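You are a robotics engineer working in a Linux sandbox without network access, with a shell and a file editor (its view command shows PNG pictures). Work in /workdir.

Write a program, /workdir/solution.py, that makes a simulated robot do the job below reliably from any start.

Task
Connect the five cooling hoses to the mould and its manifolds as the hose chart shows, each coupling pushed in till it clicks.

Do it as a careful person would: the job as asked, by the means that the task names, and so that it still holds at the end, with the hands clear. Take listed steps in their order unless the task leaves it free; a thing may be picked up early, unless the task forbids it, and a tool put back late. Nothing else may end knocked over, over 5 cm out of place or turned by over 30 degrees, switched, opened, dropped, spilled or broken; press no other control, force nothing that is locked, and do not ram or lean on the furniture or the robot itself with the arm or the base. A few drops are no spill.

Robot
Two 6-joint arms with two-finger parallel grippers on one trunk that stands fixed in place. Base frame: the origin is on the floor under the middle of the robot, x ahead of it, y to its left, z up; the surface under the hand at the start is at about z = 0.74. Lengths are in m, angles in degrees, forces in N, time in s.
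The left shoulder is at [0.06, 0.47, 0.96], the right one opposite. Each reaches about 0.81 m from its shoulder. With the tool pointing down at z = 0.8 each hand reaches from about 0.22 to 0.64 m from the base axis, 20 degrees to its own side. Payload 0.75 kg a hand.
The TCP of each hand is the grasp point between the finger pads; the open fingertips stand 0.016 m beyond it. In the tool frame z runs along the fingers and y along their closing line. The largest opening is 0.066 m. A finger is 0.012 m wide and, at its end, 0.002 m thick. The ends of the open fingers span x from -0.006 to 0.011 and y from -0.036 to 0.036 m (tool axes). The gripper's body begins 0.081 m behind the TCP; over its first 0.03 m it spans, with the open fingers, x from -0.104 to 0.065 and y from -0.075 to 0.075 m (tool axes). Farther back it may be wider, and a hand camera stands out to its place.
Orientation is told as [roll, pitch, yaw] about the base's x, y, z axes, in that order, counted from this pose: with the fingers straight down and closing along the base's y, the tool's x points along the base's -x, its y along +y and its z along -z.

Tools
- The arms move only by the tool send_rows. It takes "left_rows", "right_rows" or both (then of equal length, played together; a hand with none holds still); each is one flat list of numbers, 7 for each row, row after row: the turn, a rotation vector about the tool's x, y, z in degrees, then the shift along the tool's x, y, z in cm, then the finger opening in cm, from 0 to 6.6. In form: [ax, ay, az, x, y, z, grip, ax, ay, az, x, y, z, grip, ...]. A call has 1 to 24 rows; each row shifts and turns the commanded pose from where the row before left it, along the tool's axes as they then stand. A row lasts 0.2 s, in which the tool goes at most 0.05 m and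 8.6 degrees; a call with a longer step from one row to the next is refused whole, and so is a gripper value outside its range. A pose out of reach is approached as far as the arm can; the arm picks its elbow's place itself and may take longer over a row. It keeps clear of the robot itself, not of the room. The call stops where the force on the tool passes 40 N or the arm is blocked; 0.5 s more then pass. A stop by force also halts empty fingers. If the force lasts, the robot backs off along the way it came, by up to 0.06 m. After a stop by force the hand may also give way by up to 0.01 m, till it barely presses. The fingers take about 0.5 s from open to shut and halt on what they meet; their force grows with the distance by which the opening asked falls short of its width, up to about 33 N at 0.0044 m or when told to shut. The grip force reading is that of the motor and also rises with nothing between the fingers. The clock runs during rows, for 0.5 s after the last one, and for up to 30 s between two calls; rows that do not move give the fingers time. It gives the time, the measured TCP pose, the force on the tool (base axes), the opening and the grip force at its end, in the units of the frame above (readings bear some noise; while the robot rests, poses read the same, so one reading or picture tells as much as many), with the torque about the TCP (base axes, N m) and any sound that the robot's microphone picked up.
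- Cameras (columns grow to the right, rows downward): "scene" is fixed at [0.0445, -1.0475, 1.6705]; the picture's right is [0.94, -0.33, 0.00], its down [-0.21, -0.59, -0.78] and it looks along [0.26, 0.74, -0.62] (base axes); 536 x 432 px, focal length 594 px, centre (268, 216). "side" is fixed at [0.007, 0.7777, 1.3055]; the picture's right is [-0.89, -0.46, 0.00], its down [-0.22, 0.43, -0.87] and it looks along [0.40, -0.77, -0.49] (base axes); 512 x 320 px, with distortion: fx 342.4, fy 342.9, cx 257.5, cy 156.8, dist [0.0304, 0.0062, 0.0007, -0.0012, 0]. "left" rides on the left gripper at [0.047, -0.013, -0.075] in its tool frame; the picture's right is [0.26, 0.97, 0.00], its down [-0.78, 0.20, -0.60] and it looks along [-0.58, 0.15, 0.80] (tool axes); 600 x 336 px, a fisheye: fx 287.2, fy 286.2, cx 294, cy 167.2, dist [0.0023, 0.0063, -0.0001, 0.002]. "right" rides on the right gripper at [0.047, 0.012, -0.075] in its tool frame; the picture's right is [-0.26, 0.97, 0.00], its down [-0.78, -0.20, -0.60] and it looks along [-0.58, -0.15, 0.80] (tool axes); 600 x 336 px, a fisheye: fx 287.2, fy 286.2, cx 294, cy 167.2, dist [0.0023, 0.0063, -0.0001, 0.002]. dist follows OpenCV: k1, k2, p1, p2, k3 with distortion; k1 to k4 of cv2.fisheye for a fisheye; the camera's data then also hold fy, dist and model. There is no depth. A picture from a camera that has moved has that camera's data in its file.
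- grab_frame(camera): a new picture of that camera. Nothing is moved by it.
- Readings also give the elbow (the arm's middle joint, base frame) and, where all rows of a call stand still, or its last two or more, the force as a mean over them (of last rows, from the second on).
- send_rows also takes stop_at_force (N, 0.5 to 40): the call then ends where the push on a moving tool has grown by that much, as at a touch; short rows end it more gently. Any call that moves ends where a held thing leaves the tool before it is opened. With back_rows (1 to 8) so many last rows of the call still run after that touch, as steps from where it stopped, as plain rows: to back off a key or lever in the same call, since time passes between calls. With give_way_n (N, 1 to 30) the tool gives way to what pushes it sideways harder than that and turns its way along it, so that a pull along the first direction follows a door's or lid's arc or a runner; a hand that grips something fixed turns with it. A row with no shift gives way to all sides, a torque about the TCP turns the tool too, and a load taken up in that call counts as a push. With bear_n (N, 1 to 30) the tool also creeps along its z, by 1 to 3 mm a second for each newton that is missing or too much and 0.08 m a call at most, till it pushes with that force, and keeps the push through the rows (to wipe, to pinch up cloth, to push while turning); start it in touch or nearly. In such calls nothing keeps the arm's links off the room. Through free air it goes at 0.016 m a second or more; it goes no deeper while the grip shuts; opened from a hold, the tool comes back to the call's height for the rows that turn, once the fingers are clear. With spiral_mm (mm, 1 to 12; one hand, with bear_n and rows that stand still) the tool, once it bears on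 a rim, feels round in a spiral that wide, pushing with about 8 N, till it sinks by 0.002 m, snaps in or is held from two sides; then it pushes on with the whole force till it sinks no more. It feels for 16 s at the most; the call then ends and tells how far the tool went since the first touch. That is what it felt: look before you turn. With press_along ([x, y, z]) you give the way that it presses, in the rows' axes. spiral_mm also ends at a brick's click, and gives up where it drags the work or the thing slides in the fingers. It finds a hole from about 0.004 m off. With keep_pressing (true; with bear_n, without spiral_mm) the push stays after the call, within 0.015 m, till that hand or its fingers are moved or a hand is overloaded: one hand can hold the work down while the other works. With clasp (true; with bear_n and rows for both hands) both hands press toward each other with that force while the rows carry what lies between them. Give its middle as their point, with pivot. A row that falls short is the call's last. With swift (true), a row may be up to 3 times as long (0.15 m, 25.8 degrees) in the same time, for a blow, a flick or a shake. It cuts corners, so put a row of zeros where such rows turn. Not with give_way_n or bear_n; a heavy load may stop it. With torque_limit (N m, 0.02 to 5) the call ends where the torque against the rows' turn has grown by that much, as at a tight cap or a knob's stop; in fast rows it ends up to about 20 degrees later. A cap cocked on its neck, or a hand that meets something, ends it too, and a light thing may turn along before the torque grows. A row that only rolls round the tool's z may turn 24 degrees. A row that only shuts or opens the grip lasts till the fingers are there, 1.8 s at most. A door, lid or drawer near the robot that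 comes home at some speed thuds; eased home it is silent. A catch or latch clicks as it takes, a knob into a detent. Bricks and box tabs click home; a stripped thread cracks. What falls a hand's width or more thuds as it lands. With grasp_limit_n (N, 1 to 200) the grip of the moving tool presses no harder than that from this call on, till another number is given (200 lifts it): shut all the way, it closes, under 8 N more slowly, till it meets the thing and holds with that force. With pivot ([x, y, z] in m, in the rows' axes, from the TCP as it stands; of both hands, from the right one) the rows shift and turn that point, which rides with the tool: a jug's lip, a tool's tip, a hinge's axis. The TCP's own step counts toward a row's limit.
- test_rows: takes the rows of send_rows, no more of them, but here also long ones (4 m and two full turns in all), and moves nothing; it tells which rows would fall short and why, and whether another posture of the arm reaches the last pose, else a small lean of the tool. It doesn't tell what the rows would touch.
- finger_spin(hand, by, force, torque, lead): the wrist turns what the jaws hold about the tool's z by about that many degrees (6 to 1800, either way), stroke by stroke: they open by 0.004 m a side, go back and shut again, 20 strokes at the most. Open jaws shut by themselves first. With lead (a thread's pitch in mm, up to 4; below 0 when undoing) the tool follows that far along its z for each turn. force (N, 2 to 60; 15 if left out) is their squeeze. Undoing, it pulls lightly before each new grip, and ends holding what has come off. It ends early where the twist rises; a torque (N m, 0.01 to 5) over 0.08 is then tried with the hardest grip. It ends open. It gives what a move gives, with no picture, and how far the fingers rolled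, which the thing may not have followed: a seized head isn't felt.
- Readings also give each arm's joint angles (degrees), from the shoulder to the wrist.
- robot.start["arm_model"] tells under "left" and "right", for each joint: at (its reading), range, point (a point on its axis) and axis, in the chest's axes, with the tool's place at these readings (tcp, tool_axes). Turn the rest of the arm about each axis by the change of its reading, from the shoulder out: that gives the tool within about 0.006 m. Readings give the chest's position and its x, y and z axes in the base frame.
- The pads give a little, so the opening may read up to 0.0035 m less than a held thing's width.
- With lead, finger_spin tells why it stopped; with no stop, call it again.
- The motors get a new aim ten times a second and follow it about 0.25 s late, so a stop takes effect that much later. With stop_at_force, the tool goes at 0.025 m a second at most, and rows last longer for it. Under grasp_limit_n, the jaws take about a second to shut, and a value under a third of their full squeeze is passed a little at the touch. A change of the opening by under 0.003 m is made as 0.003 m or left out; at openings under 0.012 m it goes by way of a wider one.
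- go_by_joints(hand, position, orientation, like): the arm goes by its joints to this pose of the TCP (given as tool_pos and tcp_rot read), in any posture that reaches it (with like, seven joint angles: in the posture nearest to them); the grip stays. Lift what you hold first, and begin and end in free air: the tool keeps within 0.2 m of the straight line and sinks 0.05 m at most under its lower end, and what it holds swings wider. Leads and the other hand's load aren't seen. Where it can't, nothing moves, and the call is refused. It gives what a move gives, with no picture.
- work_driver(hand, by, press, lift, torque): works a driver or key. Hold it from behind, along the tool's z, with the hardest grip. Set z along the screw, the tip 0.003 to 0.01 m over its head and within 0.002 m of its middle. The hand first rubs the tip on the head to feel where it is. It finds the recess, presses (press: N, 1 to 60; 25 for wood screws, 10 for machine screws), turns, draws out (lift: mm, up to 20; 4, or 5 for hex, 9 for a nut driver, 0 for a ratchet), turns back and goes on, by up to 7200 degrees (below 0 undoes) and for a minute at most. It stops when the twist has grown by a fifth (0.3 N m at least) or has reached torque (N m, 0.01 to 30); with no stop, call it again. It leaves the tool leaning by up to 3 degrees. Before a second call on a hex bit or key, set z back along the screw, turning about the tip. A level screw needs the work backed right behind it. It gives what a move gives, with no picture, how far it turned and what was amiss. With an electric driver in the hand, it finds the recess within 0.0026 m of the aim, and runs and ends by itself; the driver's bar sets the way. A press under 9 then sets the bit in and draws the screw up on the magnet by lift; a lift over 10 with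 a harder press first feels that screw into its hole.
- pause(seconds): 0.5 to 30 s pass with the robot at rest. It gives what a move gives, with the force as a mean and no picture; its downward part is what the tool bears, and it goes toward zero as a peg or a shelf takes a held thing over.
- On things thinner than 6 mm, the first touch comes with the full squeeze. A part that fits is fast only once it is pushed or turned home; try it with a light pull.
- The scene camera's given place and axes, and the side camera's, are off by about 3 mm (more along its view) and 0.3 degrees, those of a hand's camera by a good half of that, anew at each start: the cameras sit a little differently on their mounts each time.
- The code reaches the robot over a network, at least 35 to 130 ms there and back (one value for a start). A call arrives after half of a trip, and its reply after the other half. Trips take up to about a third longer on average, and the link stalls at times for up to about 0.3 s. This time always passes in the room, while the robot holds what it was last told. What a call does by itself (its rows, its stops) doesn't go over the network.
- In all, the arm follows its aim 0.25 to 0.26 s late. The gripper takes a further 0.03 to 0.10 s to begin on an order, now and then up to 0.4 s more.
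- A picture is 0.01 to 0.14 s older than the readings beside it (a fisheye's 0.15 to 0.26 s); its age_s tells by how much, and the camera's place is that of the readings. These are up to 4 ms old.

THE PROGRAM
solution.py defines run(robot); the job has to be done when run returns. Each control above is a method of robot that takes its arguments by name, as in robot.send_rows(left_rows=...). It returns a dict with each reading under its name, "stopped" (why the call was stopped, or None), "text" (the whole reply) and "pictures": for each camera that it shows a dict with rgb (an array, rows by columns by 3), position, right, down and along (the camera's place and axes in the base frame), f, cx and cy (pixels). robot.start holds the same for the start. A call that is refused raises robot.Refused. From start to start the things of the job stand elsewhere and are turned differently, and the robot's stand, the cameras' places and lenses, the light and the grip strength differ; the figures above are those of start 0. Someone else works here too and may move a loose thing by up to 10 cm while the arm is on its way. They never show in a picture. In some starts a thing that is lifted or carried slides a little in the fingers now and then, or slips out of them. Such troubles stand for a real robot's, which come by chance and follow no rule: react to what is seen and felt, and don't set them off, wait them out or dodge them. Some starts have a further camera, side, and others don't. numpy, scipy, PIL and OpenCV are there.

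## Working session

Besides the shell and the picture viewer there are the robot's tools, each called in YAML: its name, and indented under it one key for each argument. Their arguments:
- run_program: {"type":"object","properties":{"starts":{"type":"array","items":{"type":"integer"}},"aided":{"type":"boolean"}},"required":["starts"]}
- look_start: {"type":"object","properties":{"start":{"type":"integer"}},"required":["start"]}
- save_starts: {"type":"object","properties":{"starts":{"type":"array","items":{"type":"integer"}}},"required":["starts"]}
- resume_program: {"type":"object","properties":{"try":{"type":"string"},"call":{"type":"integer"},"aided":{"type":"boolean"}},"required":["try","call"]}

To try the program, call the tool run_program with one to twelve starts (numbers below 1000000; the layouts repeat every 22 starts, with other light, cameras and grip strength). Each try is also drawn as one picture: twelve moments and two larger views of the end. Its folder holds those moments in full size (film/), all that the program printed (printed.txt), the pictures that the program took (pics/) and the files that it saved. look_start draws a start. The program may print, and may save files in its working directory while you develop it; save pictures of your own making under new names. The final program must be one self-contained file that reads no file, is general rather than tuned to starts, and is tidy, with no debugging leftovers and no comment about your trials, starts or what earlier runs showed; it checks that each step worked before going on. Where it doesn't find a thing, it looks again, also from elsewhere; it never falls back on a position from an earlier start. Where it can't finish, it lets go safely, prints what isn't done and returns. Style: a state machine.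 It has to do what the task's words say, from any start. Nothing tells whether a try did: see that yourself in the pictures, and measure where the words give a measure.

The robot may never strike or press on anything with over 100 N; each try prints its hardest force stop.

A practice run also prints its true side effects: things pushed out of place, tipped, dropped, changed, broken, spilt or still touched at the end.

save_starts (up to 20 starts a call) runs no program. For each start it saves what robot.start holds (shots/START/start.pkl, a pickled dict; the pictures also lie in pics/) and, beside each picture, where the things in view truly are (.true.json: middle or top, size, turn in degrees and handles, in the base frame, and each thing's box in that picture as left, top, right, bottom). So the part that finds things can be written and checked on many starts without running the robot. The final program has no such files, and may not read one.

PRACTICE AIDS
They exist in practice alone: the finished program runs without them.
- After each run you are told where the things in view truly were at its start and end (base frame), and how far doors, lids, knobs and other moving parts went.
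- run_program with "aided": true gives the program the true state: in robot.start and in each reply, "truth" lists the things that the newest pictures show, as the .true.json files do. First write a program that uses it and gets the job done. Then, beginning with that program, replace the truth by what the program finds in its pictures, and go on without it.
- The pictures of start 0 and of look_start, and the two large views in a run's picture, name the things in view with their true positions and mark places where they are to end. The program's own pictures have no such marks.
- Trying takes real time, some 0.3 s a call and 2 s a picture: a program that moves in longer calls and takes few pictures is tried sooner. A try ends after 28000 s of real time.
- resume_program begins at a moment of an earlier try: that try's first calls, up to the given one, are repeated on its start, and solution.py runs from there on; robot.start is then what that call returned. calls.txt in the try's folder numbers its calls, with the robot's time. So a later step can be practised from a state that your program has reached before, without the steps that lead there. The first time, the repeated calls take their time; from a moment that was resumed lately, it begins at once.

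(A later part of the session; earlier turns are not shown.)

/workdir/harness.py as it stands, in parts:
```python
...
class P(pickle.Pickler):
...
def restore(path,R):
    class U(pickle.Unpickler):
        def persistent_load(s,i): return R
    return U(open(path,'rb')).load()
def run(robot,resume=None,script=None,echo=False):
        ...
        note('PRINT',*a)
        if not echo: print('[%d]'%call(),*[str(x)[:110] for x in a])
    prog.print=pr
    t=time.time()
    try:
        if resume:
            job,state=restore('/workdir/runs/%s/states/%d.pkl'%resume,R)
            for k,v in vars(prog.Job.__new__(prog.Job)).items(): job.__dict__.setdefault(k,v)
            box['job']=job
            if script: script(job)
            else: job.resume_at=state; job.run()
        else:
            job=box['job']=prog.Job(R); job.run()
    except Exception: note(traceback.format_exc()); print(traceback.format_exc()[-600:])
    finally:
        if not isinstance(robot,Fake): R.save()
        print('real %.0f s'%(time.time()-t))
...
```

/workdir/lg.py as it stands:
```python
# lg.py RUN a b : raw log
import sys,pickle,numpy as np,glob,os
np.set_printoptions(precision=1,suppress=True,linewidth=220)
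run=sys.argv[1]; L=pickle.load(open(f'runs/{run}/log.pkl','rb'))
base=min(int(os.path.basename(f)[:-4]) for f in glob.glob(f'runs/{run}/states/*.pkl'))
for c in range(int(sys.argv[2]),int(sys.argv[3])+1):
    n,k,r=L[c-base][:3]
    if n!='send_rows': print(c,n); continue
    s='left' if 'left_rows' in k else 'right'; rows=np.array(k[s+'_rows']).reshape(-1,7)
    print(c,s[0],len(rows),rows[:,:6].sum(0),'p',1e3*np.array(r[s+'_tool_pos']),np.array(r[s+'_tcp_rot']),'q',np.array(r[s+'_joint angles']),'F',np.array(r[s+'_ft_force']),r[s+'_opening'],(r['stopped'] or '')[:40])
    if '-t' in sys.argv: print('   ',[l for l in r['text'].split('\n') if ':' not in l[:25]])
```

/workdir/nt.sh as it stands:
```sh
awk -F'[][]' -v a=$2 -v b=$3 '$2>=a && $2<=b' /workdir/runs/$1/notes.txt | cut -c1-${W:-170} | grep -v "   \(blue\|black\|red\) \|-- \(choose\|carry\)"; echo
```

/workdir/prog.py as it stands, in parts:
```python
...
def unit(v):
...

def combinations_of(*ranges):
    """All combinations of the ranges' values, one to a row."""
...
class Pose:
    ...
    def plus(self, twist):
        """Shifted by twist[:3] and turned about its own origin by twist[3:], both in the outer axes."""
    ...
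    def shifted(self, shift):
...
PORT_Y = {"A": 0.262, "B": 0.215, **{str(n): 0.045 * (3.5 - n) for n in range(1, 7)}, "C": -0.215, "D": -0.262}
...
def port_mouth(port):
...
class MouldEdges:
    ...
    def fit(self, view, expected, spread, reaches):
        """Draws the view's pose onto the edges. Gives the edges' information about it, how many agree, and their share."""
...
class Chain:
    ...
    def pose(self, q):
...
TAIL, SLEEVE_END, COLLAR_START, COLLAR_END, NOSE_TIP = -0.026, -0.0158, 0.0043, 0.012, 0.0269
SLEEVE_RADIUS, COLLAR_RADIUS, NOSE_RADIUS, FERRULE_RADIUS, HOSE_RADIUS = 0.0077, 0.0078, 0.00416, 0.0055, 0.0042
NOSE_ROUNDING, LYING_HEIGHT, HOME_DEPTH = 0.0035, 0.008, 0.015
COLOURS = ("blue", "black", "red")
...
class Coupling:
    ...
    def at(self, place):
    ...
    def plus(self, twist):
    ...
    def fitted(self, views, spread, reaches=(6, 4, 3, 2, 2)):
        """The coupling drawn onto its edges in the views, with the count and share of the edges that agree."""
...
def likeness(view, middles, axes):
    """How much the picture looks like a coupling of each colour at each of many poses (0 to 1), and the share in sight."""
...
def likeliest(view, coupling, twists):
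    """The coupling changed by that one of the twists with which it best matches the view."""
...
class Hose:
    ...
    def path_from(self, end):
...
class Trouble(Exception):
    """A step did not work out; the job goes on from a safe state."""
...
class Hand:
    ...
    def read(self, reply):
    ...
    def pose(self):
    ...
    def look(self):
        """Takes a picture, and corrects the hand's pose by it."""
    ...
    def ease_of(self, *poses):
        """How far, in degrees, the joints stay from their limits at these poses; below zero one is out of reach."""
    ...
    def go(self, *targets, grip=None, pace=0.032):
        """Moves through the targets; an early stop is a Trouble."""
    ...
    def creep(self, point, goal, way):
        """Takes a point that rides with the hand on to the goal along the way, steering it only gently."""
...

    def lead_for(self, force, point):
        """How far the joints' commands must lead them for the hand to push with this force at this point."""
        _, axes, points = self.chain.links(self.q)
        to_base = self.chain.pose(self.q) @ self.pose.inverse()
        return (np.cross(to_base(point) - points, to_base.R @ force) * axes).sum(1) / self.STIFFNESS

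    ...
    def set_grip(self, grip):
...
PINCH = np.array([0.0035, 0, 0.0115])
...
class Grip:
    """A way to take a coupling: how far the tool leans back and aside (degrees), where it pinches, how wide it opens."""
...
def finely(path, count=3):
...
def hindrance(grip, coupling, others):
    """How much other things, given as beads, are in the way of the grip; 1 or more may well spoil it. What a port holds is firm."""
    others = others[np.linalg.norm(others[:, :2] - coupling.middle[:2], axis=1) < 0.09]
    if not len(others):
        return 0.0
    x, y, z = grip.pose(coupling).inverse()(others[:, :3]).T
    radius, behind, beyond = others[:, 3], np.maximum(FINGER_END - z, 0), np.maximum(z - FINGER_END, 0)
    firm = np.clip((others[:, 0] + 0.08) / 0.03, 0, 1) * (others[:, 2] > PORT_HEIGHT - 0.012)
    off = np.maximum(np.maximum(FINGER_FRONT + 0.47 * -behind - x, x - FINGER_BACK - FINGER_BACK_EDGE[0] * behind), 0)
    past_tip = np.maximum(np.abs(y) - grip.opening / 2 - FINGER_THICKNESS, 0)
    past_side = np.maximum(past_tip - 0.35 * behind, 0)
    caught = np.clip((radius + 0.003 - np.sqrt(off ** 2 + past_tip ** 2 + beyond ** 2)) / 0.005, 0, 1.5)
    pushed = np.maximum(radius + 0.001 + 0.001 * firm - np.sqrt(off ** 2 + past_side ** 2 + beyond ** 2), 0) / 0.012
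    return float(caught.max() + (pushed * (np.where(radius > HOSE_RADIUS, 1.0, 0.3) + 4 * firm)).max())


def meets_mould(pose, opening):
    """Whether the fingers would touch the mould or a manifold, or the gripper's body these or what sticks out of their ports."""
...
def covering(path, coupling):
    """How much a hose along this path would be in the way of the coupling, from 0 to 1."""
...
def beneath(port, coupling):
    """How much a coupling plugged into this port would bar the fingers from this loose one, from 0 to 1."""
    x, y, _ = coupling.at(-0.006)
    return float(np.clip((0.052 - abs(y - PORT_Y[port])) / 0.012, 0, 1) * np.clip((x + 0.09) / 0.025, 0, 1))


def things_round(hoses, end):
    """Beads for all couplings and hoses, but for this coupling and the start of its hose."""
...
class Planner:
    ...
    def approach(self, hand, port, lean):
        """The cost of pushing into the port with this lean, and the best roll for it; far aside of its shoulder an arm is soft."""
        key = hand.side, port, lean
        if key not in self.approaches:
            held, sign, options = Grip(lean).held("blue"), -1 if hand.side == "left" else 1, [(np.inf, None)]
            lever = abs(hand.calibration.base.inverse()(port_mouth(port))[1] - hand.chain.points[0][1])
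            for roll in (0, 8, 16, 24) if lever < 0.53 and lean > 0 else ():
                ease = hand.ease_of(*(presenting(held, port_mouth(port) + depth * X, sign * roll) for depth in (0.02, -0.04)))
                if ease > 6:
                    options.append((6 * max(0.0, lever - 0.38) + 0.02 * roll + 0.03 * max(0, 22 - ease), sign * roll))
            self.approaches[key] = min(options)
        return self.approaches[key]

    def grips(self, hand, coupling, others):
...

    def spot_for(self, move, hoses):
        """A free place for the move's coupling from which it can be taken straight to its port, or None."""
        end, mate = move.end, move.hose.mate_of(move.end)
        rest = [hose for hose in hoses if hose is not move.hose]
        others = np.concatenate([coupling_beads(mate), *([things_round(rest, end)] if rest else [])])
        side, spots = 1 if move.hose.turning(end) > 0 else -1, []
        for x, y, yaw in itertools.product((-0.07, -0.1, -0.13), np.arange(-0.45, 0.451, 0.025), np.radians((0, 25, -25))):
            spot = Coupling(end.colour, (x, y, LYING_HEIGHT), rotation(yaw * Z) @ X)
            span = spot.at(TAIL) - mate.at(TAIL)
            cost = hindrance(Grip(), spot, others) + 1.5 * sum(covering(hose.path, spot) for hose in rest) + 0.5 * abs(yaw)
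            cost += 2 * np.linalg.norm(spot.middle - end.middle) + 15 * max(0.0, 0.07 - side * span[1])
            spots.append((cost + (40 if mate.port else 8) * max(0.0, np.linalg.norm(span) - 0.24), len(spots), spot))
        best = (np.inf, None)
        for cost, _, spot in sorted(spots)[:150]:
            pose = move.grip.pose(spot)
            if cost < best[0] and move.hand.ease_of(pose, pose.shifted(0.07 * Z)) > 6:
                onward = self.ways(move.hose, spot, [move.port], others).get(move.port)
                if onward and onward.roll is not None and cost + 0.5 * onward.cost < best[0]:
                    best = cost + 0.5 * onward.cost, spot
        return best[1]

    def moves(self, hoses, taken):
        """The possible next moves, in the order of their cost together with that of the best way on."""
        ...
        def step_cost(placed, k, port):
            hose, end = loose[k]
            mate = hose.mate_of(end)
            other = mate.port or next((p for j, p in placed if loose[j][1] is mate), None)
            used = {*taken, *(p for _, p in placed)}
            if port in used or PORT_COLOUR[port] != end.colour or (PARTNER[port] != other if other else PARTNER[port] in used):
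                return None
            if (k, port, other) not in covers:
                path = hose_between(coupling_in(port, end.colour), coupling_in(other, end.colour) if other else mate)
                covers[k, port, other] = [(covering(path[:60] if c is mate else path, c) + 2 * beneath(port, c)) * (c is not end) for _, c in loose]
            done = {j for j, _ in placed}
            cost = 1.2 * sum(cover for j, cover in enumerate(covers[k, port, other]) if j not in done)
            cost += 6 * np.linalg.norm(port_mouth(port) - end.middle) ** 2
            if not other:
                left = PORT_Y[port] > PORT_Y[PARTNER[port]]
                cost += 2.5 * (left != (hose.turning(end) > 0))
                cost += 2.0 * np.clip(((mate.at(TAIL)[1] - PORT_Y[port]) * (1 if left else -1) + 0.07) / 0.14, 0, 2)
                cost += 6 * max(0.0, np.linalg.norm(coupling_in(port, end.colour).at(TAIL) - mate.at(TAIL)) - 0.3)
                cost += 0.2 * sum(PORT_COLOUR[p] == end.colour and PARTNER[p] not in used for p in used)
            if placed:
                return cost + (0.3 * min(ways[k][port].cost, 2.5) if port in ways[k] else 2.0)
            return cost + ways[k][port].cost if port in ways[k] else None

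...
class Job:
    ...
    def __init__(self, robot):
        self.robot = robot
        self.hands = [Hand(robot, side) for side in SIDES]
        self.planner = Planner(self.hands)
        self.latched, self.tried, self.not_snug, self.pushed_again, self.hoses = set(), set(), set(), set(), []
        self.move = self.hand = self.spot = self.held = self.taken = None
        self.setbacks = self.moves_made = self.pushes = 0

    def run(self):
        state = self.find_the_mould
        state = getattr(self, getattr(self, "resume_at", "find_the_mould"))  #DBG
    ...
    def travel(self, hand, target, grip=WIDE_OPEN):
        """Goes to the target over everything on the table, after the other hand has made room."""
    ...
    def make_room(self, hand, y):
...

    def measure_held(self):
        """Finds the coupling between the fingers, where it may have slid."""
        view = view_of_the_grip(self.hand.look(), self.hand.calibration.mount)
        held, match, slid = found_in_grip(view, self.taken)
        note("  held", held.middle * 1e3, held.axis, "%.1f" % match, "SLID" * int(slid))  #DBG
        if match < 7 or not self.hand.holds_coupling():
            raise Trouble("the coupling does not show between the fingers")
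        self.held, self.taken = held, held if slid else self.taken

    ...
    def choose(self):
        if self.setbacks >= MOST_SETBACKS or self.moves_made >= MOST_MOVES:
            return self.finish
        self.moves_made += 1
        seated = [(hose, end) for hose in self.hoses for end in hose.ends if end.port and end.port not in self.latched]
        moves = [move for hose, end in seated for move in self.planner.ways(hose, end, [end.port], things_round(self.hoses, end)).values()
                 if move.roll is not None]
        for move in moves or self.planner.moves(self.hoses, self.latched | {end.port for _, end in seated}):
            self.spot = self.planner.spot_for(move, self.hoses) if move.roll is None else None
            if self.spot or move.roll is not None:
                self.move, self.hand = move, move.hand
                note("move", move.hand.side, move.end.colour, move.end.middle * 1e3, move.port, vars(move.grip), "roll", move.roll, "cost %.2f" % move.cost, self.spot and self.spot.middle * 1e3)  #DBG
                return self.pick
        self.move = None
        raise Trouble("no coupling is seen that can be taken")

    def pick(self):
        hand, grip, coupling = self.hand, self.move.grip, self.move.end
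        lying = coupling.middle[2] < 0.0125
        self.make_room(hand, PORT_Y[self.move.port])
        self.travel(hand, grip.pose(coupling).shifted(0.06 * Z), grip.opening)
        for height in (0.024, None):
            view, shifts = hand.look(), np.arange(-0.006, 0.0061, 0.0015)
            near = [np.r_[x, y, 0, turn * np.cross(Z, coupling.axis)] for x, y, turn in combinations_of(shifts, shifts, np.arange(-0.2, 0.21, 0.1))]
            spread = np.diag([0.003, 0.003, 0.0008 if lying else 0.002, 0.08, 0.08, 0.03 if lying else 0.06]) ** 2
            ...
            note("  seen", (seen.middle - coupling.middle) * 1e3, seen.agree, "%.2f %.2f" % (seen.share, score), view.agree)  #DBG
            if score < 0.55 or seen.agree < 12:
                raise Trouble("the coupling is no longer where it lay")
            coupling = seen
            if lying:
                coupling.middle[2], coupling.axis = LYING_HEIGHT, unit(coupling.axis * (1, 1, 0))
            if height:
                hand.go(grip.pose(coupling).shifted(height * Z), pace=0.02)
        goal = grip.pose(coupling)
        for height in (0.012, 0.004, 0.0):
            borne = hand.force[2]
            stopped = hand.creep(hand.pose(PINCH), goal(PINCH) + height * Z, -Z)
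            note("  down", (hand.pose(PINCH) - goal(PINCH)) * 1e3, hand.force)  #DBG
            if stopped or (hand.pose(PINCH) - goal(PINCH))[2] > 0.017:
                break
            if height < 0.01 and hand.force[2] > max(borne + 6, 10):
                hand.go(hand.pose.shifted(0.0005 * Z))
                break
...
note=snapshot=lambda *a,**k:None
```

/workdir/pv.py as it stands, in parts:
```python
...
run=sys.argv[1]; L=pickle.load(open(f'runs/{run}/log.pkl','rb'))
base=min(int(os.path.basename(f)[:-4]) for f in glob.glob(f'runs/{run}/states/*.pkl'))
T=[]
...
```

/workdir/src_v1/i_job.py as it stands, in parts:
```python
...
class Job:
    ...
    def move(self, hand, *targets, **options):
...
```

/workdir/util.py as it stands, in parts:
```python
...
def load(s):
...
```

View /workdir/tmp/a.png

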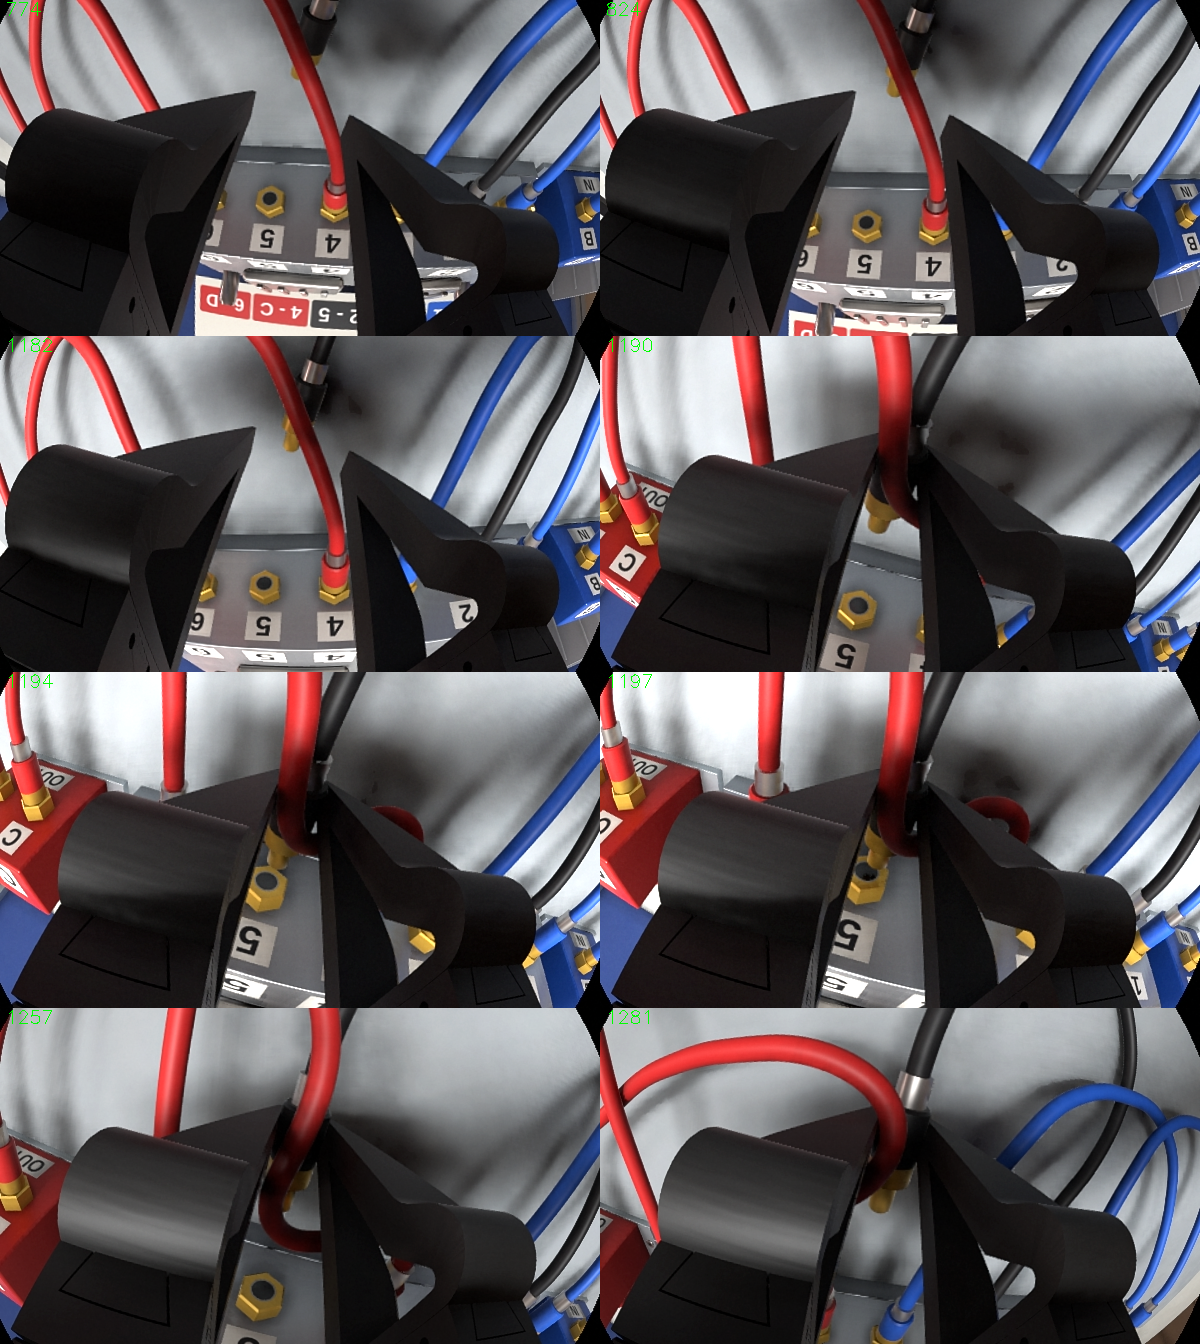

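```bash
cd /workdir && python3 - <<'E'
import pickle
L=pickle.load(open('runs/025_start68/log.pkl','rb'))
for i,l in enumerate(L):
    r=l[2]
    if i>1180 and (r.get('heard') or r.get('stopped')): print(i,r.get('heard'),'|',(r.get('stopped') or '')[:230])
E
python3 lg.py 025_start68 1278 1291 | cut -c1-200; ./nt.sh 025_start68 1208 1254 | grep press | cut -c1-100; ls runs/025_start68/film
```

```text
1213 None | stopped in row 3 (left hand): the arm was blocked; the commanded pose is now the measured one
1275 None | stopped in row 3 (left hand): the force on the tool passed its limit at 40 N (the readings are from after the stop); the commanded pose is now the measured one
1285 None | stopped in row 5 (left hand): the force on the tool passed its limit at 40 N (the readings are from after the stop); the commanded pose is now the measured one
1286 None | stopped in row 3 (left hand): the force on the tool passed its limit at 40 N (the readings are from after the stop); the commanded pose is now the measured one
1287 None | stopped in row 3 (left hand): the force on the tool passed its limit at 40 N (the readings are from after the stop); the commanded pose is now the measured one
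1288 None | stopped in row 3 (left hand): the force on the tool passed its limit at 40 N (the readings are from after the stop); the commanded pose is now the measured one
1289 None | stopped in row 3 (left hand): the force on the tool passed its limit at 47 N (the readings are from after the stop); the commanded pose is now the measured one
1290 pop | stopped in row 3 (left hand): the force on the tool passed its limit at 43 N (the readings are from after the stop); the commanded pose is now the measured one
1278 l 3 [ 0.2 -1.3 -3.   0.2  0.4  1. ] p [426.1  19.7 784.4] [-6.9  5.   0.6] q [48.  57.9  0.  48.9  8.8 71.5 46.2] F [ 16.3 -17.6  -4.9] 0.0144 
1279 l 7 [-0.2  0.5  0.1  2.5  0.3  0.5] p [400.7  22.  780.9] [-6.4  5.2  0.5] q [49.9 53.9  0.  57.6  8.8 67.1 47.3] F [ 11.9 -13.7  -5.9] 0.0144 
1280 l 11 [-8.2  0.6  0.3  5.1  7.4  0.5] p [351.6  92.9 794.8] [-0.5  4.3 -0.2] q [50.8 38.5  0.  84.6  4.2 59.4 48.3] F [ 3.2 -5.   2.8] 0.0144 
1281 grab_frame
1282 l 8 [ 0.1  1.7 -0.6 -0.7 -0.1  3.3] p [351.6  93.8 759.7] [-0.3  6.3  0.4] q [50.1 43.2  0.  83.6  6.1 57.2 47. ] F [-5.6  3.9  4.3] 0.0144 
1283 l 3 [0. 0. 0. 0. 0. 0.] p [351.6  93.  760.1] [-0.4  6.4  0.5] q [50.1 43.2  0.  83.5  6.2 57.2 47.1] F [ 1.5 -2.  -0.3] 0.0277 
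1284 l 7 [ 0.5 -0.5  0.1  1.9 -0.1 -5.8] p [344.5  96.1 807.3] [0.1 6.7 1.2] q [50.6 37.2  0.  84.4  5.8 62.8 48.8] F [  9.5 -11.3  -6.6] 0.0279 
1285 l 9 [  0.1  -1.9   0.5  14.7   0.6 -11.7] p [347.7 121.9 869.9] [ 2.9  4.8 12. ] q [49.2 28.6  0.  86.2  3.  70.  59.8] F [-0.2  1.8 -6.8] 0.0659 stopped in row 5 (left hand): the force 
1286 l 8 [ 2.  -0.3 11.3 14.7 -0.1 -6.1] p [347.  128.5 874.4] [ 3.4  4.2 16.8] q [48.8 27.4  0.  87.5  2.7 70.  64.5] F [ 2.6 -0.4 -8.5] 0.0659 stopped in row 3 (left hand): the force 
1287 l 8 [ 2.2  0.1 16.2 14.6 -0.1 -5.7] p [346.1 129.5 874.4] [ 3.2  3.8 19.2] q [48.9 26.8  0.  88.4  2.5 69.3 67. ] F [ 1.1 -1.1 -7.8] 0.0659 stopped in row 3 (left hand): the force 
1288 l 8 [ 1.8  0.4 18.9 14.5  0.1 -5.7] p [343.2 130.7 873. ] [ 3.3  3.5 21.3] q [49.1 26.3  0.  89.4  2.4 68.6 69.3] F [ 2.4 -1.6 -8.7] 0.0659 stopped in row 3 (left hand): the force 
1289 l 8 [ 1.8  0.6 21.  14.2  0.2 -5.9] p [341.5 131.4 872.7] [ 3.   3.2 23. ] q [49.2 25.9  0.  90.2  2.4 67.8 71.1] F [ 2.6 -3.  -9.1] 0.0659 stopped in row 3 (left hand): the force 
1290 l 11 [-0.7 -0.7 22.6  9.1 28.9 -2.8] p [337.1 145.1 874.3] [ 4.2  4.  22.3] q [48.4 24.4  0.  92.5  2.6 68.5 69.5] F [-5.9  7.9  0.4] 0.0659 stopped in row 3 (left hand): the force 
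1291 r 8 [ 0.9  0.8  0.2 -0.9 15.6  0.4] p [ 229.3 -204.1  937.1] [0.1 8.2 0.2] q [ 53.4  -0.1   0.  114.8   7.   70.3  50.4] F [-3.5 -5.3 -0.2] 0.0659 
[1209]   press 2/0.0 [2.7 0.3 0.6] [-18.3  13.4   1.2]   b0.0 [ 0.7 -1.3]
[1210]   press 4/0.0 [3.4 0.2 0.3] [-11.1   2.    0.7]   b0.0 [ 0.6 -1.2]
[1211]   press 8/0.0 [ 5.4  0.1 -1.7] [-6.  -8.9  3. ]   b0.0 [ 0.6 -0.7]
[1212]   press 12/0.0 [ 8.3 -0.  -2.5] [ -8.2 -13.5   1.9]   b0.0 [ 0.3 -0.1]
[1213]   press 16/1.6 [ 7.2 -0.1 -2.4] [-3.8  3.4  2.3]  stopped in row 3 (left hand): the arm was b
[1214]   press 0/0.0 [ 6.9 -1.  -3.1] [  7.1 -10.2   3.2]   b0.0 [-0.3  0.4]
[1215]   press -6/-0.0 [-15.2 -15.4  -6.5] [ 1.4 -1.9 -3.1]   b0.0 [-3.8 -0.1]
[1216]   press 0/0.0 [-12.9 -13.4  -7.4] [ 5.7 -7.7  0.1]   b0.0 [0.1 0.5]
[1235]   press 4/0.0 [2.8 0.9 0.4] [-16.2  10.2  -0.4]   b0.0 [-0.6  0. ]
[1236]   press 8/0.0 [ 3.4  0.6 -0.1] [-20.3  10.9  -1.9]   b0.0 [-0.9  0. ]
[1237]   press 10/0.0 [5.4 0.9 0.8] [-23.3  10.8  -1.6]   b0.0 [-0.3  0. ]
[1238]   press 12/0.0 [6.4 0.9 0.8] [-26.2  11.   -1. ]   b0.0 [-0.3 -0.1]
[1239]   press 12/0.0 [9.2 0.9 0.8] [-8.  -9.1  2.6]   b0.4 [0.  0.2]
[1240]   press 16/1.2 [9.2 1.1 0.8] [-30.   11.1   0. ]   b0.4 [0.  0.1]
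[1241]   press 17/1.2 [9.8 0.8 0.9] [-12.3  -6.8   3.9]   b0.8 [0.2 0.2]
[1242]   press 19/3.6 [10.   0.8  0.9] [-23.5   4.3   2.4]   b0.8 [0.2 0.2]
[1243]   press 21/6.0 [10.   0.8  0.9] [-29.5  12.    0.3]   b0.8 [0.3 0.2]
[1244]   press 21/6.0 [11.4  0.3  0.1] [-21.8   3.    3.1]   b1.2 [0.6 0.5]
[1245]   press 23/8.2 [11.6  0.5  0.1] [-19.7   0.4   2.1]   b1.2 [0.8 0.5]
[1246]   press 25/10.8 [11.6  0.4  0.1] [-30.3  12.7  -1.1]   b1.2 [0.8 0.4]
[1247]   press 26/10.8 [12.1 -0.1 -0. ] [-18.6   0.3   1.7]   b1.6 [0.8 0.5]
[1248]   press 28/13.0 [12.2  0.  -0. ] [-21.7   4.4   0.2]   b1.6 [1.  0.5]
[1249]   press 28/13.0 [12.4  0.  -0. ] [-31.9  14.    0.9]   b2.0 [1.1 0.5]
[1250]   press 28/13.0 [15.   0.2  0.3] [-18.2   2.2   1.6]   b2.4 [1.5 0.8]
[1251]   press 13/0.0 [14.7  0.5 -0.1] [-29.4  12.6  -2.6]   b0.0 [ 0.2 -0.6]
[1252]   press 0/0.0 [14.  -0.1 -0.8] [ 11.  -14.8   0.7]   b0.0 [ 0.1 -0.7]
[1253]   press -6/-0.0 [11.5 -0.5 -1.2] [ 17.  -13.4  -1.6]   b0.0 [-0.1 -0.2]
[1254]   press -10/-0.0 [-16.9 -19.4  -6.9] [ 14.5 -15.5  -4. ]   b0.0 [-2.8 -1. ]
00_0s.png
01_48s.png
02_108s.png
03_179s.png
04_280s.png
05_445s.png
06_625s.png
07_831s.png
08_1036s.png
09_1282s.png
10_1602s.png
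11_1898s.png
```

```bash
cd /workdir && cat sv.py; for s in 85 94 79; do echo == $s; grep "move \|PRINT" runs/025_start$s/notes.txt | cut -c1-150 | sed "s/'//g; s/  */ /g"; done
```

```text
import sys,glob,cv2
from util import *
fs=sorted(glob.glob(f'runs/{sys.argv[1]}/survey*.png'))
if len(sys.argv)>2: fs=[f for f in fs if str(int(f[-6:-4])) in sys.argv[2:]]
save('a',grid([cv2.imread(f)[...,::-1] for f in fs],2))
== 85
[34] move right red [-136.8 -315.2 8. ] D {lean: 17, roll: 0, place: -0.006, opening: 0.034} roll 0 cost 0.10 None
[91] move left black [-152.9 80.5 8. ] 2 {lean: 25, roll: 0, place: -0.006, opening: 0.0235} roll 0 cost 0.39 None
[149] move left blue [-150.7 246.9 8. ] B {lean: 17, roll: 0, place: -0.006, opening: 0.034} roll 0 cost 0.24 None
[208] move right red [ -76.6 -189.4 8. ] 6 {lean: 25, roll: 0, place: -0.006, opening: 0.034} roll 0 cost 0.41 None
[263] move right black [-87.9 -29.1 8. ] 5 {lean: 25, roll: 8, place: -0.006, opening: 0.034} roll 8 cost 1.34 None
[319] move left red [-98.2 15.3 8. ] 4 {lean: 25, roll: 0, place: -0.006, opening: 0.034} roll 0 cost 0.97 None
[373] move left blue [-76.4 127.3 8. ] 3 {lean: 25, roll: 0, place: -0.006, opening: 0.034} roll 0 cost 0.51 None
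[425] move left blue [-140.7 324.7 8. ] 1 {lean: 9, roll: 0, place: -0.006, opening: 0.034} roll 0 cost 0.46 None
[476] move left blue [-102.4 333.1 8. ] A {lean: 9, roll: 0, place: -0.006, opening: 0.034} roll 0 cost 0.26 None
[526] move right red [ -85.9 -118.9 8. ] C {lean: 25, roll: 0, place: -0.006, opening: 0.034} roll 0 cost 2.46 None
[579] PRINT Setback: the coupling cannot be brought before its port
[581] PRINT Setback: the coupling does not show between the fingers
[593] move right red [ -82.8 -197.6 8. ] C {lean: 9, roll: 0, place: -0.002, opening: 0.0235} roll 0 cost 1.14 None
[656] move right red [ -24.9 -112.5 50. ] 6 {lean: 25, roll: 0, place: -0.006, opening: 0.034} roll 0 cost 0.41 None
[698] PRINT All five hoses are connected.
== 94
[52] move right red [-109.3 -217.9 8. ] D {lean: 17, roll: 0, place: -0.006, opening: 0.034} roll 0 cost 0.10 None
[116] move left blue [-67.4 144.9 8. ] B {lean: 17, roll: 0, place: -0.006, opening: 0.034} roll 0 cost 0.19 None
[179] move left blue [-71.8 27. 8. ] 3 {lean: 25, roll: 0, place: -0.006, opening: 0.034} roll 0 cost 0.28 None
[241] move left black [-59.8 67.9 8. ] 2 {lean: 17, roll: 0, place: -0.006, opening: 0.034} roll 0 cost 0.14 None
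[306] move right red [ -69.9 -106.2 8. ] 6 {lean: 25, roll: 0, place: -0.006, opening: 0.034} roll 0 cost 0.38 None
[370] move left blue [ 20.4 332. 8. ] 1 {lean: 25, roll: -8, place: -0.006, opening: 0.034} roll 0 cost 0.49 None
[434] move left blue [-76.4 336. 8. ] A {lean: 9, roll: 0, place: -0.006, opening: 0.034} roll 0 cost 0.26 None
[494] move right black [-103.7 -46.8 8. ] 5 {lean: 25, roll: 8, place: -0.006, opening: 0.034} roll 8 cost 1.31 None
[548] move right red [ 28.3 -353.7 8. ] 4 {lean: 0, roll: 0, place: -0.002, opening: 0.034} roll None cost 2.53 [ -70. -325. 8.]
[577] move right red [ -74.1 -326.1 8. ] 4 {lean: 17, roll: 0, place: -0.006, opening: 0.034} roll 24 cost 1.66 None
[618] PRINT Setback: the coupling has turned too far in the fingers
[636] move right red [ -72.3 -348.2 8. ] 4 {lean: 17, roll: 0, place: -0.006, opening: 0.034} roll 24 cost 1.69 None
[683] move right red [ -94.8 -258.1 8. ] C {lean: 25, roll: 0, place: -0.006, opening: 0.034} roll 0 cost 2.41 None
[710] PRINT Setback: the coupling does not show between the fingers
[712] PRINT Setback: a pose is out of the right arms reach
[723] move right red [ -81.2 -209.5 8. ] C {lean: 31, roll: 0, place: -0.01, opening: 0.0235} roll 0 cost 2.24 None
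[782] PRINT All five hoses are connected.
== 79
[33] move left black [-121.4 48.9 8. ] 2 {lean: 25, roll: 0, place: -0.006, opening: 0.034} roll 0 cost 0.06 None
[88] move right red [-113.5 -107. 8. ] 6 {lean: 25, roll: 0, place: -0.006, opening: 0.034} roll 0 cost 0.43 None
[165] move right red [ -38.3 -239.2 8. ] D {lean: 17, roll: 0, place: -0.006, opening: 0.034} roll 0 cost 0.10 None
[226] move left blue [-90.4 158.2 8. ] 3 {lean: 17, roll: 0, place: -0.006, opening: 0.034} roll 0 cost 0.70 None
[281] move left blue [-58. 249.9 8. ] B {lean: 9, roll: 0, place: -0.006, opening: 0.034} roll 0 cost 0.26 None
[337] move left blue [-71.7 337.3 8. ] 1 {lean: 9, roll: 0, place: -0.006, opening: 0.034} roll 0 cost 0.33 None
[390] move left blue [-92.5 341.8 8. ] A {lean: 9, roll: 0, place: -0.006, opening: 0.034} roll 0 cost 0.26 None
[443] move right black [-100.9 -71.2 8. ] 5 {lean: 25, roll: 0, place: -0.006, opening: 0.034} roll 8 cost 1.11 None
[490] move right red [ -25.2 -194.4 8. ] 4 {lean: 25, roll: 0, place: -0.006, opening: 0.034} roll 16 cost 1.46 None
[531] move right red [-105.4 -261.2 8. ] C {lean: 25, roll: 0, place: -0.006, opening: 0.034} roll 0 cost 2.43 None
[610] PRINT Setback: the coupling does not show between the fingers
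[644] move right red [ -24.4 -262. 50. ] D {lean: 17, roll: 0, place: -0.006, opening: 0.034} roll 0 cost 0.10 None
[685] move right red [ -95. -204.9 8. ] C {lean: 25, roll: 0, place: -0.006, opening: 0.034} roll 0 cost 2.43 None
[708] move right red [ -93.3 -154.7 8. ] C {lean: 25, roll: 0, place: -0.006, opening: 0.034} roll 0 cost 0.27 None
[760] PRINT All five hoses are connected.
```

```bash
cd /workdir && cat > sv2.py <<'E'
# sv2.py RUN:call ... : survey mosaic just before the call, and the last two pick views + first held view
import sys,glob,cv2,pickle,os,re,numpy as np
rows=[]
for item in sys.argv[1:]:
    run,c=item.split(':'); c=int(c); run=sorted(glob.glob('runs/'+run))[-1]
    calls=[int(l[1:l.index(']')]) for l in open(run+'/notes.txt') if '] loose' in l]
    n=max(i for i,k in enumerate(calls) if k<=c)+1
    im=cv2.imread(run+'/survey%02d.png'%n); 
    L=pickle.load(open(run+'/log.pkl','rb')); base=min(int(os.path.basename(f)[:-4]) for f in glob.glob(run+'/states/*.pkl'))
    T=[]; k=c
    while len(T)<3:
        k+=1
        if L[k-base][0]=='grab_frame':
            p=list(L[k-base][2]['pictures'].values())[0]['rgb'][:260,170:430,::-1]; p=np.clip(p*(150/np.percentile(p,80)),0,255).astype(np.uint8); cv2.putText(p,str(k),(5,15),0,0.5,(0,255,0)); T.append(p)
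    im=cv2.resize(im,(round(im.shape[1]*260/im.shape[0]),260),interpolation=cv2.INTER_AREA); cv2.putText(im,item,(5,250),0,0.5,(0,255,255))
    rows.append(np.hstack([im]+T))
cv2.imwrite('tmp/a.png',np.vstack(rows))
E
rm -f tmp/a.png; python3 sv2.py 025_start85:526 025_start94:683 025_start79:531 025_start68:1180 025_start79:685
```

```text
(no output)
```

View /workdir/tmp/a.png

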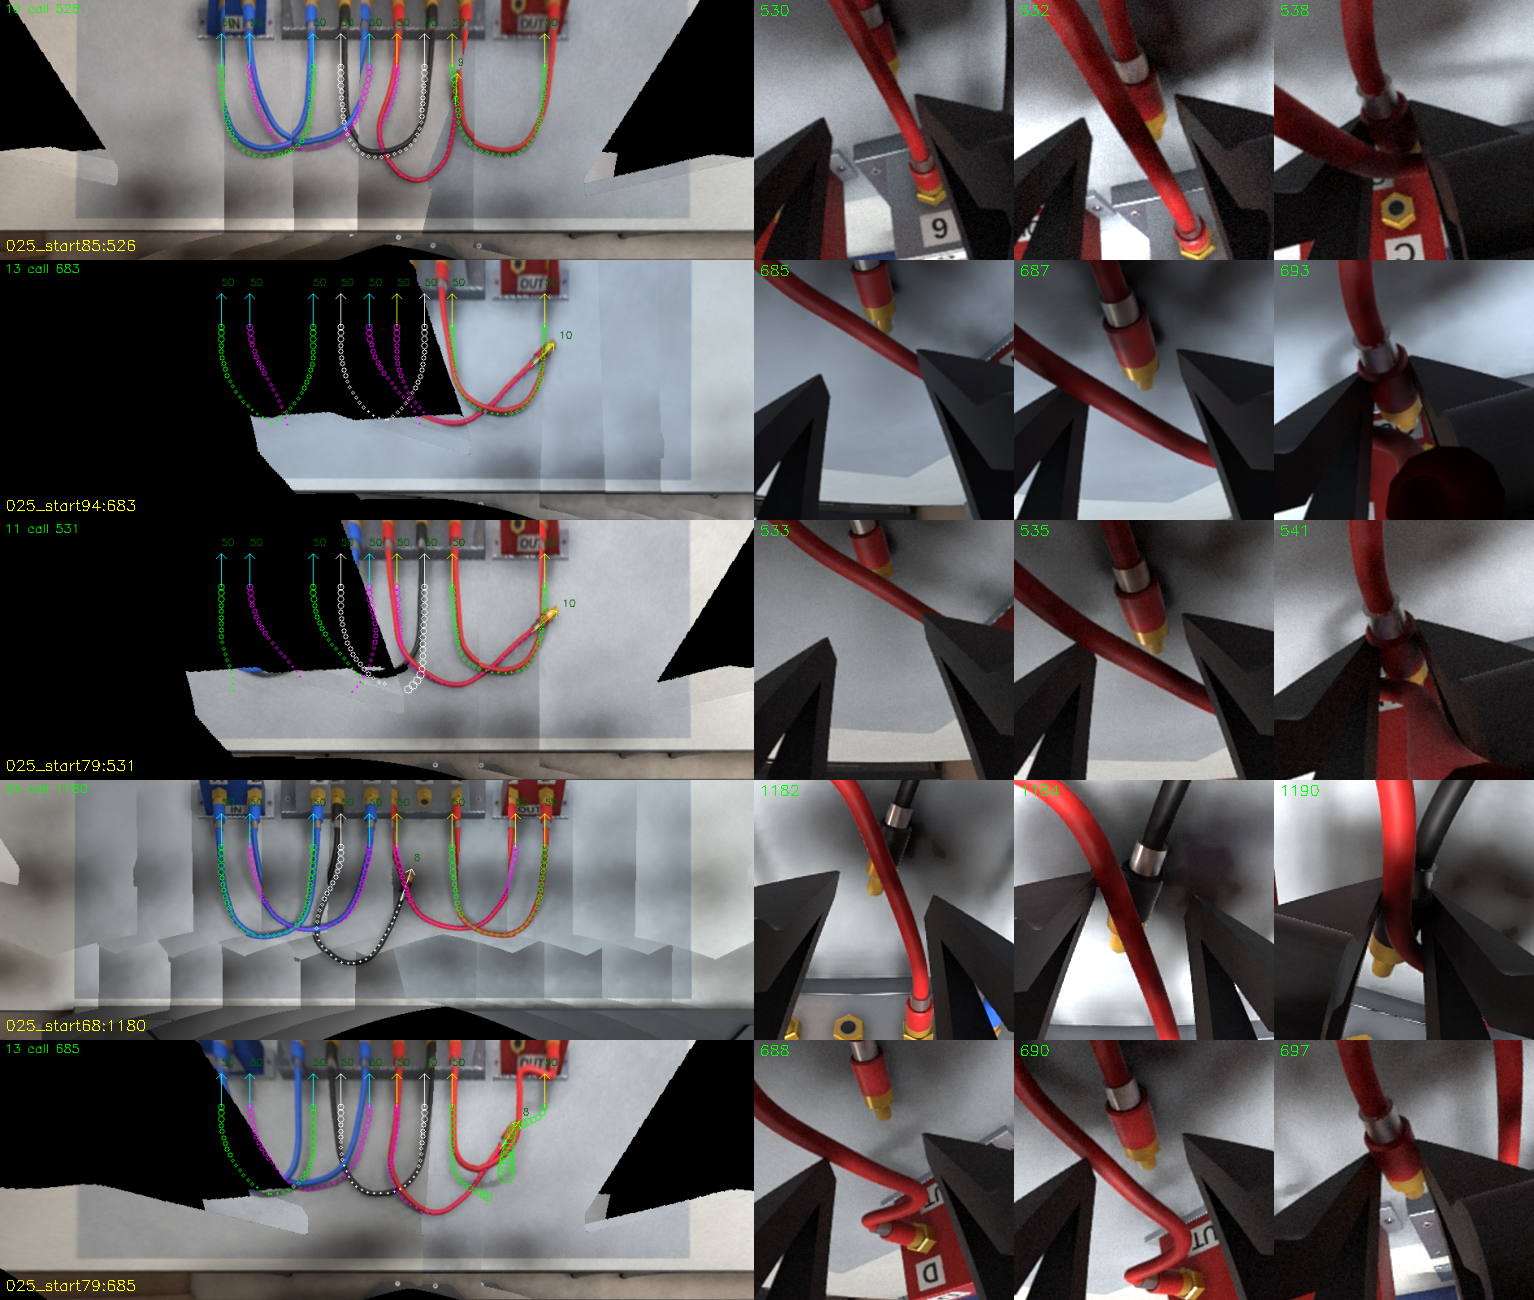

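```bash
cd /workdir && python3 - <<'E'
def sub(p,a,b):
    s=open(p).read(); assert s.count(a)==1,(p,a,s.count(a)); open(p,'w').write(s.replace(a,b))
H='src/h_plan.py'; J='src/i_job.py'; G='src/g_hand.py'
sub(H,'''    """How much other things, given as beads, are in the way of the grip; 1 or more may well spoil it. What a port holds is firm."""''',
'''    """How much other things, given as beads, are in the way of the grip; 1 or more may well spoil it.

    What a port holds is firm; a hose that hangs above the coupling can be pushed aside.
    """''')
sub(H,'''    return float(caught.max() + (pushed * (np.where(radius > HOSE_RADIUS, 1.0, 0.3) + 4 * firm)).max())
''','''    caught *= np.interp(others[:, 2] - coupling.middle[2], (0.012, 0.022), (1.0, 0.35))
    return float(caught.max() + (pushed * (np.where(radius > HOSE_RADIUS, 1.0, 0.3) + 4 * firm)).max())
''')
sub(H,'''np.clip((0.052 - abs(y - PORT_Y[port])) / 0.012, 0, 1) * np.clip((x + 0.09) / 0.025, 0, 1))''','''np.clip((0.044 - abs(y - PORT_Y[port])) / 0.01, 0, 1) * np.clip((x + 0.09) / 0.025, 0, 1))''')
sub(H,'''(covering(path[:60] if c is mate else path, c) + 2 * beneath(port, c))''','''(1.7 * covering(path[:60] if c is mate else path, c) + 2.5 * beneath(port, c))''')
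sub(H,'''cost = 1.2 * sum(cover for''','''cost = sum(cover for''')
sub(H,'''    def spot_for(self, move, hoses):''','''    @staticmethod
    def way_in(move, hoses):
        """Where hoses hang near the move's coupling: how far off it the shut fingers best go down between them. Else None."""
        end, others = move.end, things_round(hoses, move.end)
        hanging = others[others[:, 2] > end.middle[2] + 0.01, :2]
        body, behind, ahead = end.at(np.arange(-0.02, 0.026, 0.005)), move.hose.path_from(end)[6], port_mouth(move.port) - 0.05 * X
        shut = Grip(move.grip.lean, move.grip.roll, move.grip.place, 0.0)

        def nearness(points, near, far):
            return np.interp(np.linalg.norm(points[:, None, :2] - hanging, axis=-1).min(initial=1.0), (near, far), (1, 0))

        def cost(offset):
            there = end.plus(np.r_[offset, 0, 0, 0])
            pinch = there.at(shut.place)
            crossings = 0.6 * nearness(np.linspace(behind, pinch, 60), 0.002, 0.004) + 0.25 * nearness(np.linspace(pinch, ahead, 120), 0.002, 0.004)
            return 3 * nearness(pinch[None], 0.008, 0.016) + 0.7 * nearness(body + offset, 0.008, 0.018) + crossings + \\
                12 * np.linalg.norm(offset) + hindrance(shut, there, others) + 9 * meets_mould(shut.pose(there), 0.0)

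        if end.port or not nearness(body, 0.0, 0.03):
            return None
        offsets = sorted(combinations_of(np.arange(-0.04, 0.021, 0.01), np.arange(-0.048, 0.049, 0.008), [0]), key=cost)
        return next((offset for offset in offsets if move.hand.ease_of(shut.pose(end).shifted(offset + 0.02 * Z)) > 3), None)

    def spot_for(self, move, hoses):''')
sub(G,'''    def lead_for(self''','''    def settle(self, point, goal):
        """Brings a point of the tool to the goal, even where a hose holds the hand back."""
        for _ in range(3):
            gap = goal - self.pose(point)
            if np.linalg.norm(gap) > 0.0025 and self.creep(self.pose(point), goal, unit(gap)):
                raise Trouble("something firm is in the %s hand's way" % self.side)

    def lead_for(self''')
s=open(J).read()
a=s.index('    def pick(self):'); b=s.index('        goal = grip.pose(coupling)\n')
s=s[:a]+'''    def approach(self):
        """Brings the open fingers over the coupling. Where hoses hang near it, the fingers go down shut and then part them."""
        hand, grip, coupling = self.hand, self.move.grip, self.move.end
        self.make_room(hand, PORT_Y[self.move.port])
        self.entry = self.planner.way_in(self.move, self.hoses)
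        if self.entry is None:
            self.travel(hand, grip.pose(coupling).shifted(0.06 * Z), grip.opening)
            self.target = self.sighted(coupling)
            hand.go(grip.pose(self.target).shifted(0.024 * Z), pace=0.02)
            return self.pick
        over, self.target = grip.pose(coupling).shifted(0.02 * Z), coupling
        self.travel(hand, over.shifted(self.entry + 0.045 * Z), 0)
        hand.go(over.shifted(self.entry), over, pace=0.01)
        note("  entry", self.entry * 1e3, (hand.pose(PINCH) - over(PINCH)) * 1e3, hand.force)  #DBG
        hand.settle(PINCH, over(PINCH))
        hand.set_grip(grip.opening)
        note("  opened", (hand.pose(PINCH) - over(PINCH)) * 1e3, hand.force)  #DBG
        hand.settle(PINCH, over(PINCH))
        note("  settled", (hand.pose(PINCH) - over(PINCH)) * 1e3, hand.force)  #DBG
        return self.pick

    def pick(self):
        """Lowers the fingers round the coupling and shuts them; from under a hose it is drawn out the way the fingers came."""
        hand, grip, coupling = self.hand, self.move.grip, self.sighted(self.target)
'''+s[b:]
s=s.replace('''    def measure_held(self):''','''    def sighted(self, expected):
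        """The coupling as the working hand's camera now shows it."""
        view, lying, shifts = self.hand.look(), expected.middle[2] < 0.0125, np.arange(-0.006, 0.0061, 0.0015)
        near = [np.r_[x, y, 0, turn * np.cross(Z, expected.axis)] for x, y, turn in combinations_of(shifts, shifts, np.arange(-0.2, 0.21, 0.1))]
        spread = np.diag([0.003, 0.003, 0.0008 if lying else 0.002, 0.08, 0.08, 0.03 if lying else 0.06]) ** 2
        seen = max((guess.fitted([view], spread, (9, 6, 4, 3, 2)) for guess in (expected, likeliest(view, expected, np.array(near)))),
                   key=lambda fit: fit.agree)
        score = likeness(view, seen.middle[None], seen.axis[None])[0][COLOURS.index(seen.colour), 0]
        note("  seen", (seen.middle - expected.middle) * 1e3, seen.agree, "%.2f %.2f" % (seen.share, score), view.agree)  #DBG
        if seen.agree < 12 or score < (0.55 if seen.agree < 20 else 0.45):
            raise Trouble("the coupling is no longer where it lay")
        if lying:
            seen.middle[2], seen.axis = LYING_HEIGHT, unit(seen.axis * (1, 1, 0))
        return seen

    def measure_held(self):''')
s=s.replace("                return self.pick\n        self.move = None","                return self.approach\n        self.move = None")
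s=s.replace('''        self.pushes = 0
        if short > 0.0045''','''        self.pushes = 0
        if self.entry is not None:
            hand.go(hand.pose.shifted(0.008 * Z), hand.pose.shifted(self.entry + 0.012 * Z), pace=0.012)
        if short > 0.0045''')
s=s.replace("self.move = self.hand = self.spot = self.held = self.taken = None","self.move = self.hand = self.spot = self.entry = self.target = self.held = self.taken = None")
open(J,'w').write(s)
s=open('harness.py').read()
s=s.replace("            box['job']=job\n","            box['job']=job\n            job.__dict__.setdefault('not_snug',set())\n            for h in job.hands: h.__dict__.setdefault('sounds',[])\n")
open('harness.py','w').write(s)
E
python3 build.py; cat > t19.py <<'E'
# entries for recorded situations
import sys,glob,time; sys.path.insert(0,'/workdir')
import harness,prog,numpy as np,cv2
from prog import *
T=[]
for item in sys.argv[1:]:
    run,c=item.split(':'); job,state=harness.restore('runs/%s/states/%s.pkl'%(run,c),None)
    t=time.time(); m=job.planner.moves(job.hoses,job.latched)[0]; e=job.planner.way_in(m,job.hoses)
    print(item,state,m.hand.side,m.end.colour,m.end.middle*1e3,m.port,vars(m.grip),'%.2f'%m.cost,None if e is None else e*1e3,'%.1fs'%(time.time()-t))
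    im=np.full((400,400,3),255,np.uint8); P=lambda p:tuple(np.round(200-2000*(np.array([p[1]-m.end.middle[1],p[0]-m.end.middle[0]]))).astype(int))
    for h in job.hoses:
        for p in finely(h.path): cv2.circle(im,P(p),8,{'red':(0,0,255),'blue':(255,0,0),'black':(0,0,0)}[h.colour],-1 if p[2]>0.018 else 1)
        for c in h.ends: cv2.arrowedLine(im,P(c.at(TAIL)),P(c.at(NOSE_TIP)),(0,160,200),5)
    if e is not None: cv2.arrowedLine(im,P(m.end.at(m.grip.place)+e),P(m.end.at(m.grip.place)),(0,200,0),3); cv2.circle(im,P(m.end.at(m.grip.place)+e),7,(0,200,0),-1)
    cv2.circle(im,P(port_mouth(m.port)),9,(255,0,255),2); cv2.putText(im,item,(5,15),0,0.5,(0,0,0)); T.append(im)
while len(T)%4: T.append(0*T[0])
cv2.imwrite('tmp/a.png',np.vstack([np.hstack(T[k:k+4]) for k in range(0,len(T),4)]))
E
grep "move " runs/020_start57/notes.txt | tail -4 | cut -c1-160; rm -f tmp/a.png; python3 t19.py 025_start68:299 025_start68:772 025_start85:526 025_start94:683 025_start79:531 020_start45:378 020_start49:450 020_start57:570
```

```text
[515] move right red [-102.2 -261.4    8. ] C {'lean': 25, 'roll': 0, 'place': -0.006, 'opening': 0.034} roll 0 cost 2.45 None
[570] move right red [ -99.3 -201.4    8. ] C {'lean': 25, 'roll': 0, 'place': -0.006, 'opening': 0.0235} roll 0 cost 0.69 None
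[592] move right red [-122.6 -229.9    8. ] C {'lean': 25, 'roll': 0, 'place': -0.006, 'opening': 0.034} roll 0 cost 2.45 None
[611] move right red [-132.4 -241.4    8. ] C {'lean': 9, 'roll': 0, 'place': -0.002, 'opening': 0.0235} roll 0 cost 1.79 None
025_start68:299 choose left black [-108.9  -38.3    8. ] 5 {'lean': 25, 'roll': 0, 'place': -0.006, 'opening': 0.034} 0.52 None 0.8s
025_start68:772 choose left black [-109.4  -38.1    8. ] 5 {'lean': 25, 'roll': 0, 'place': -0.006, 'opening': 0.034} 1.47 [-20.  32.   0.] 0.5s
025_start85:526 choose right red [ -85.9 -118.9    8. ] C {'lean': 25, 'roll': 0, 'place': -0.006, 'opening': 0.034} 1.06 [-10.  24.   0.] 0.5s
025_start94:683 choose right red [ -94.8 -258.1    8. ] C {'lean': 25, 'roll': 0, 'place': -0.006, 'opening': 0.034} 1.01 [ 0. 32.  0.] 0.5s
025_start79:531 choose right red [-105.4 -261.2    8. ] C {'lean': 25, 'roll': 0, 'place': -0.006, 'opening': 0.034} 1.03 [ 0. 40.  0.] 0.5s
020_start45:378 choose right black [-103.8  -51.3    8. ] 5 {'lean': 25, 'roll': 8, 'place': -0.006, 'opening': 0.034} 1.45 None 0.5s
020_start49:450 choose right black [-89.6  51.1   8. ] 5 {'lean': 25, 'roll': 8, 'place': -0.006, 'opening': 0.0235} 1.78 [0. 8. 0.] 0.6s
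020_start57:570 choose right red [ -99.3 -201.4    8. ] C {'lean': 25, 'roll': 0, 'place': -0.006, 'opening': 0.0235} 0.63 [-10.   0.   0.] 0.5s
```

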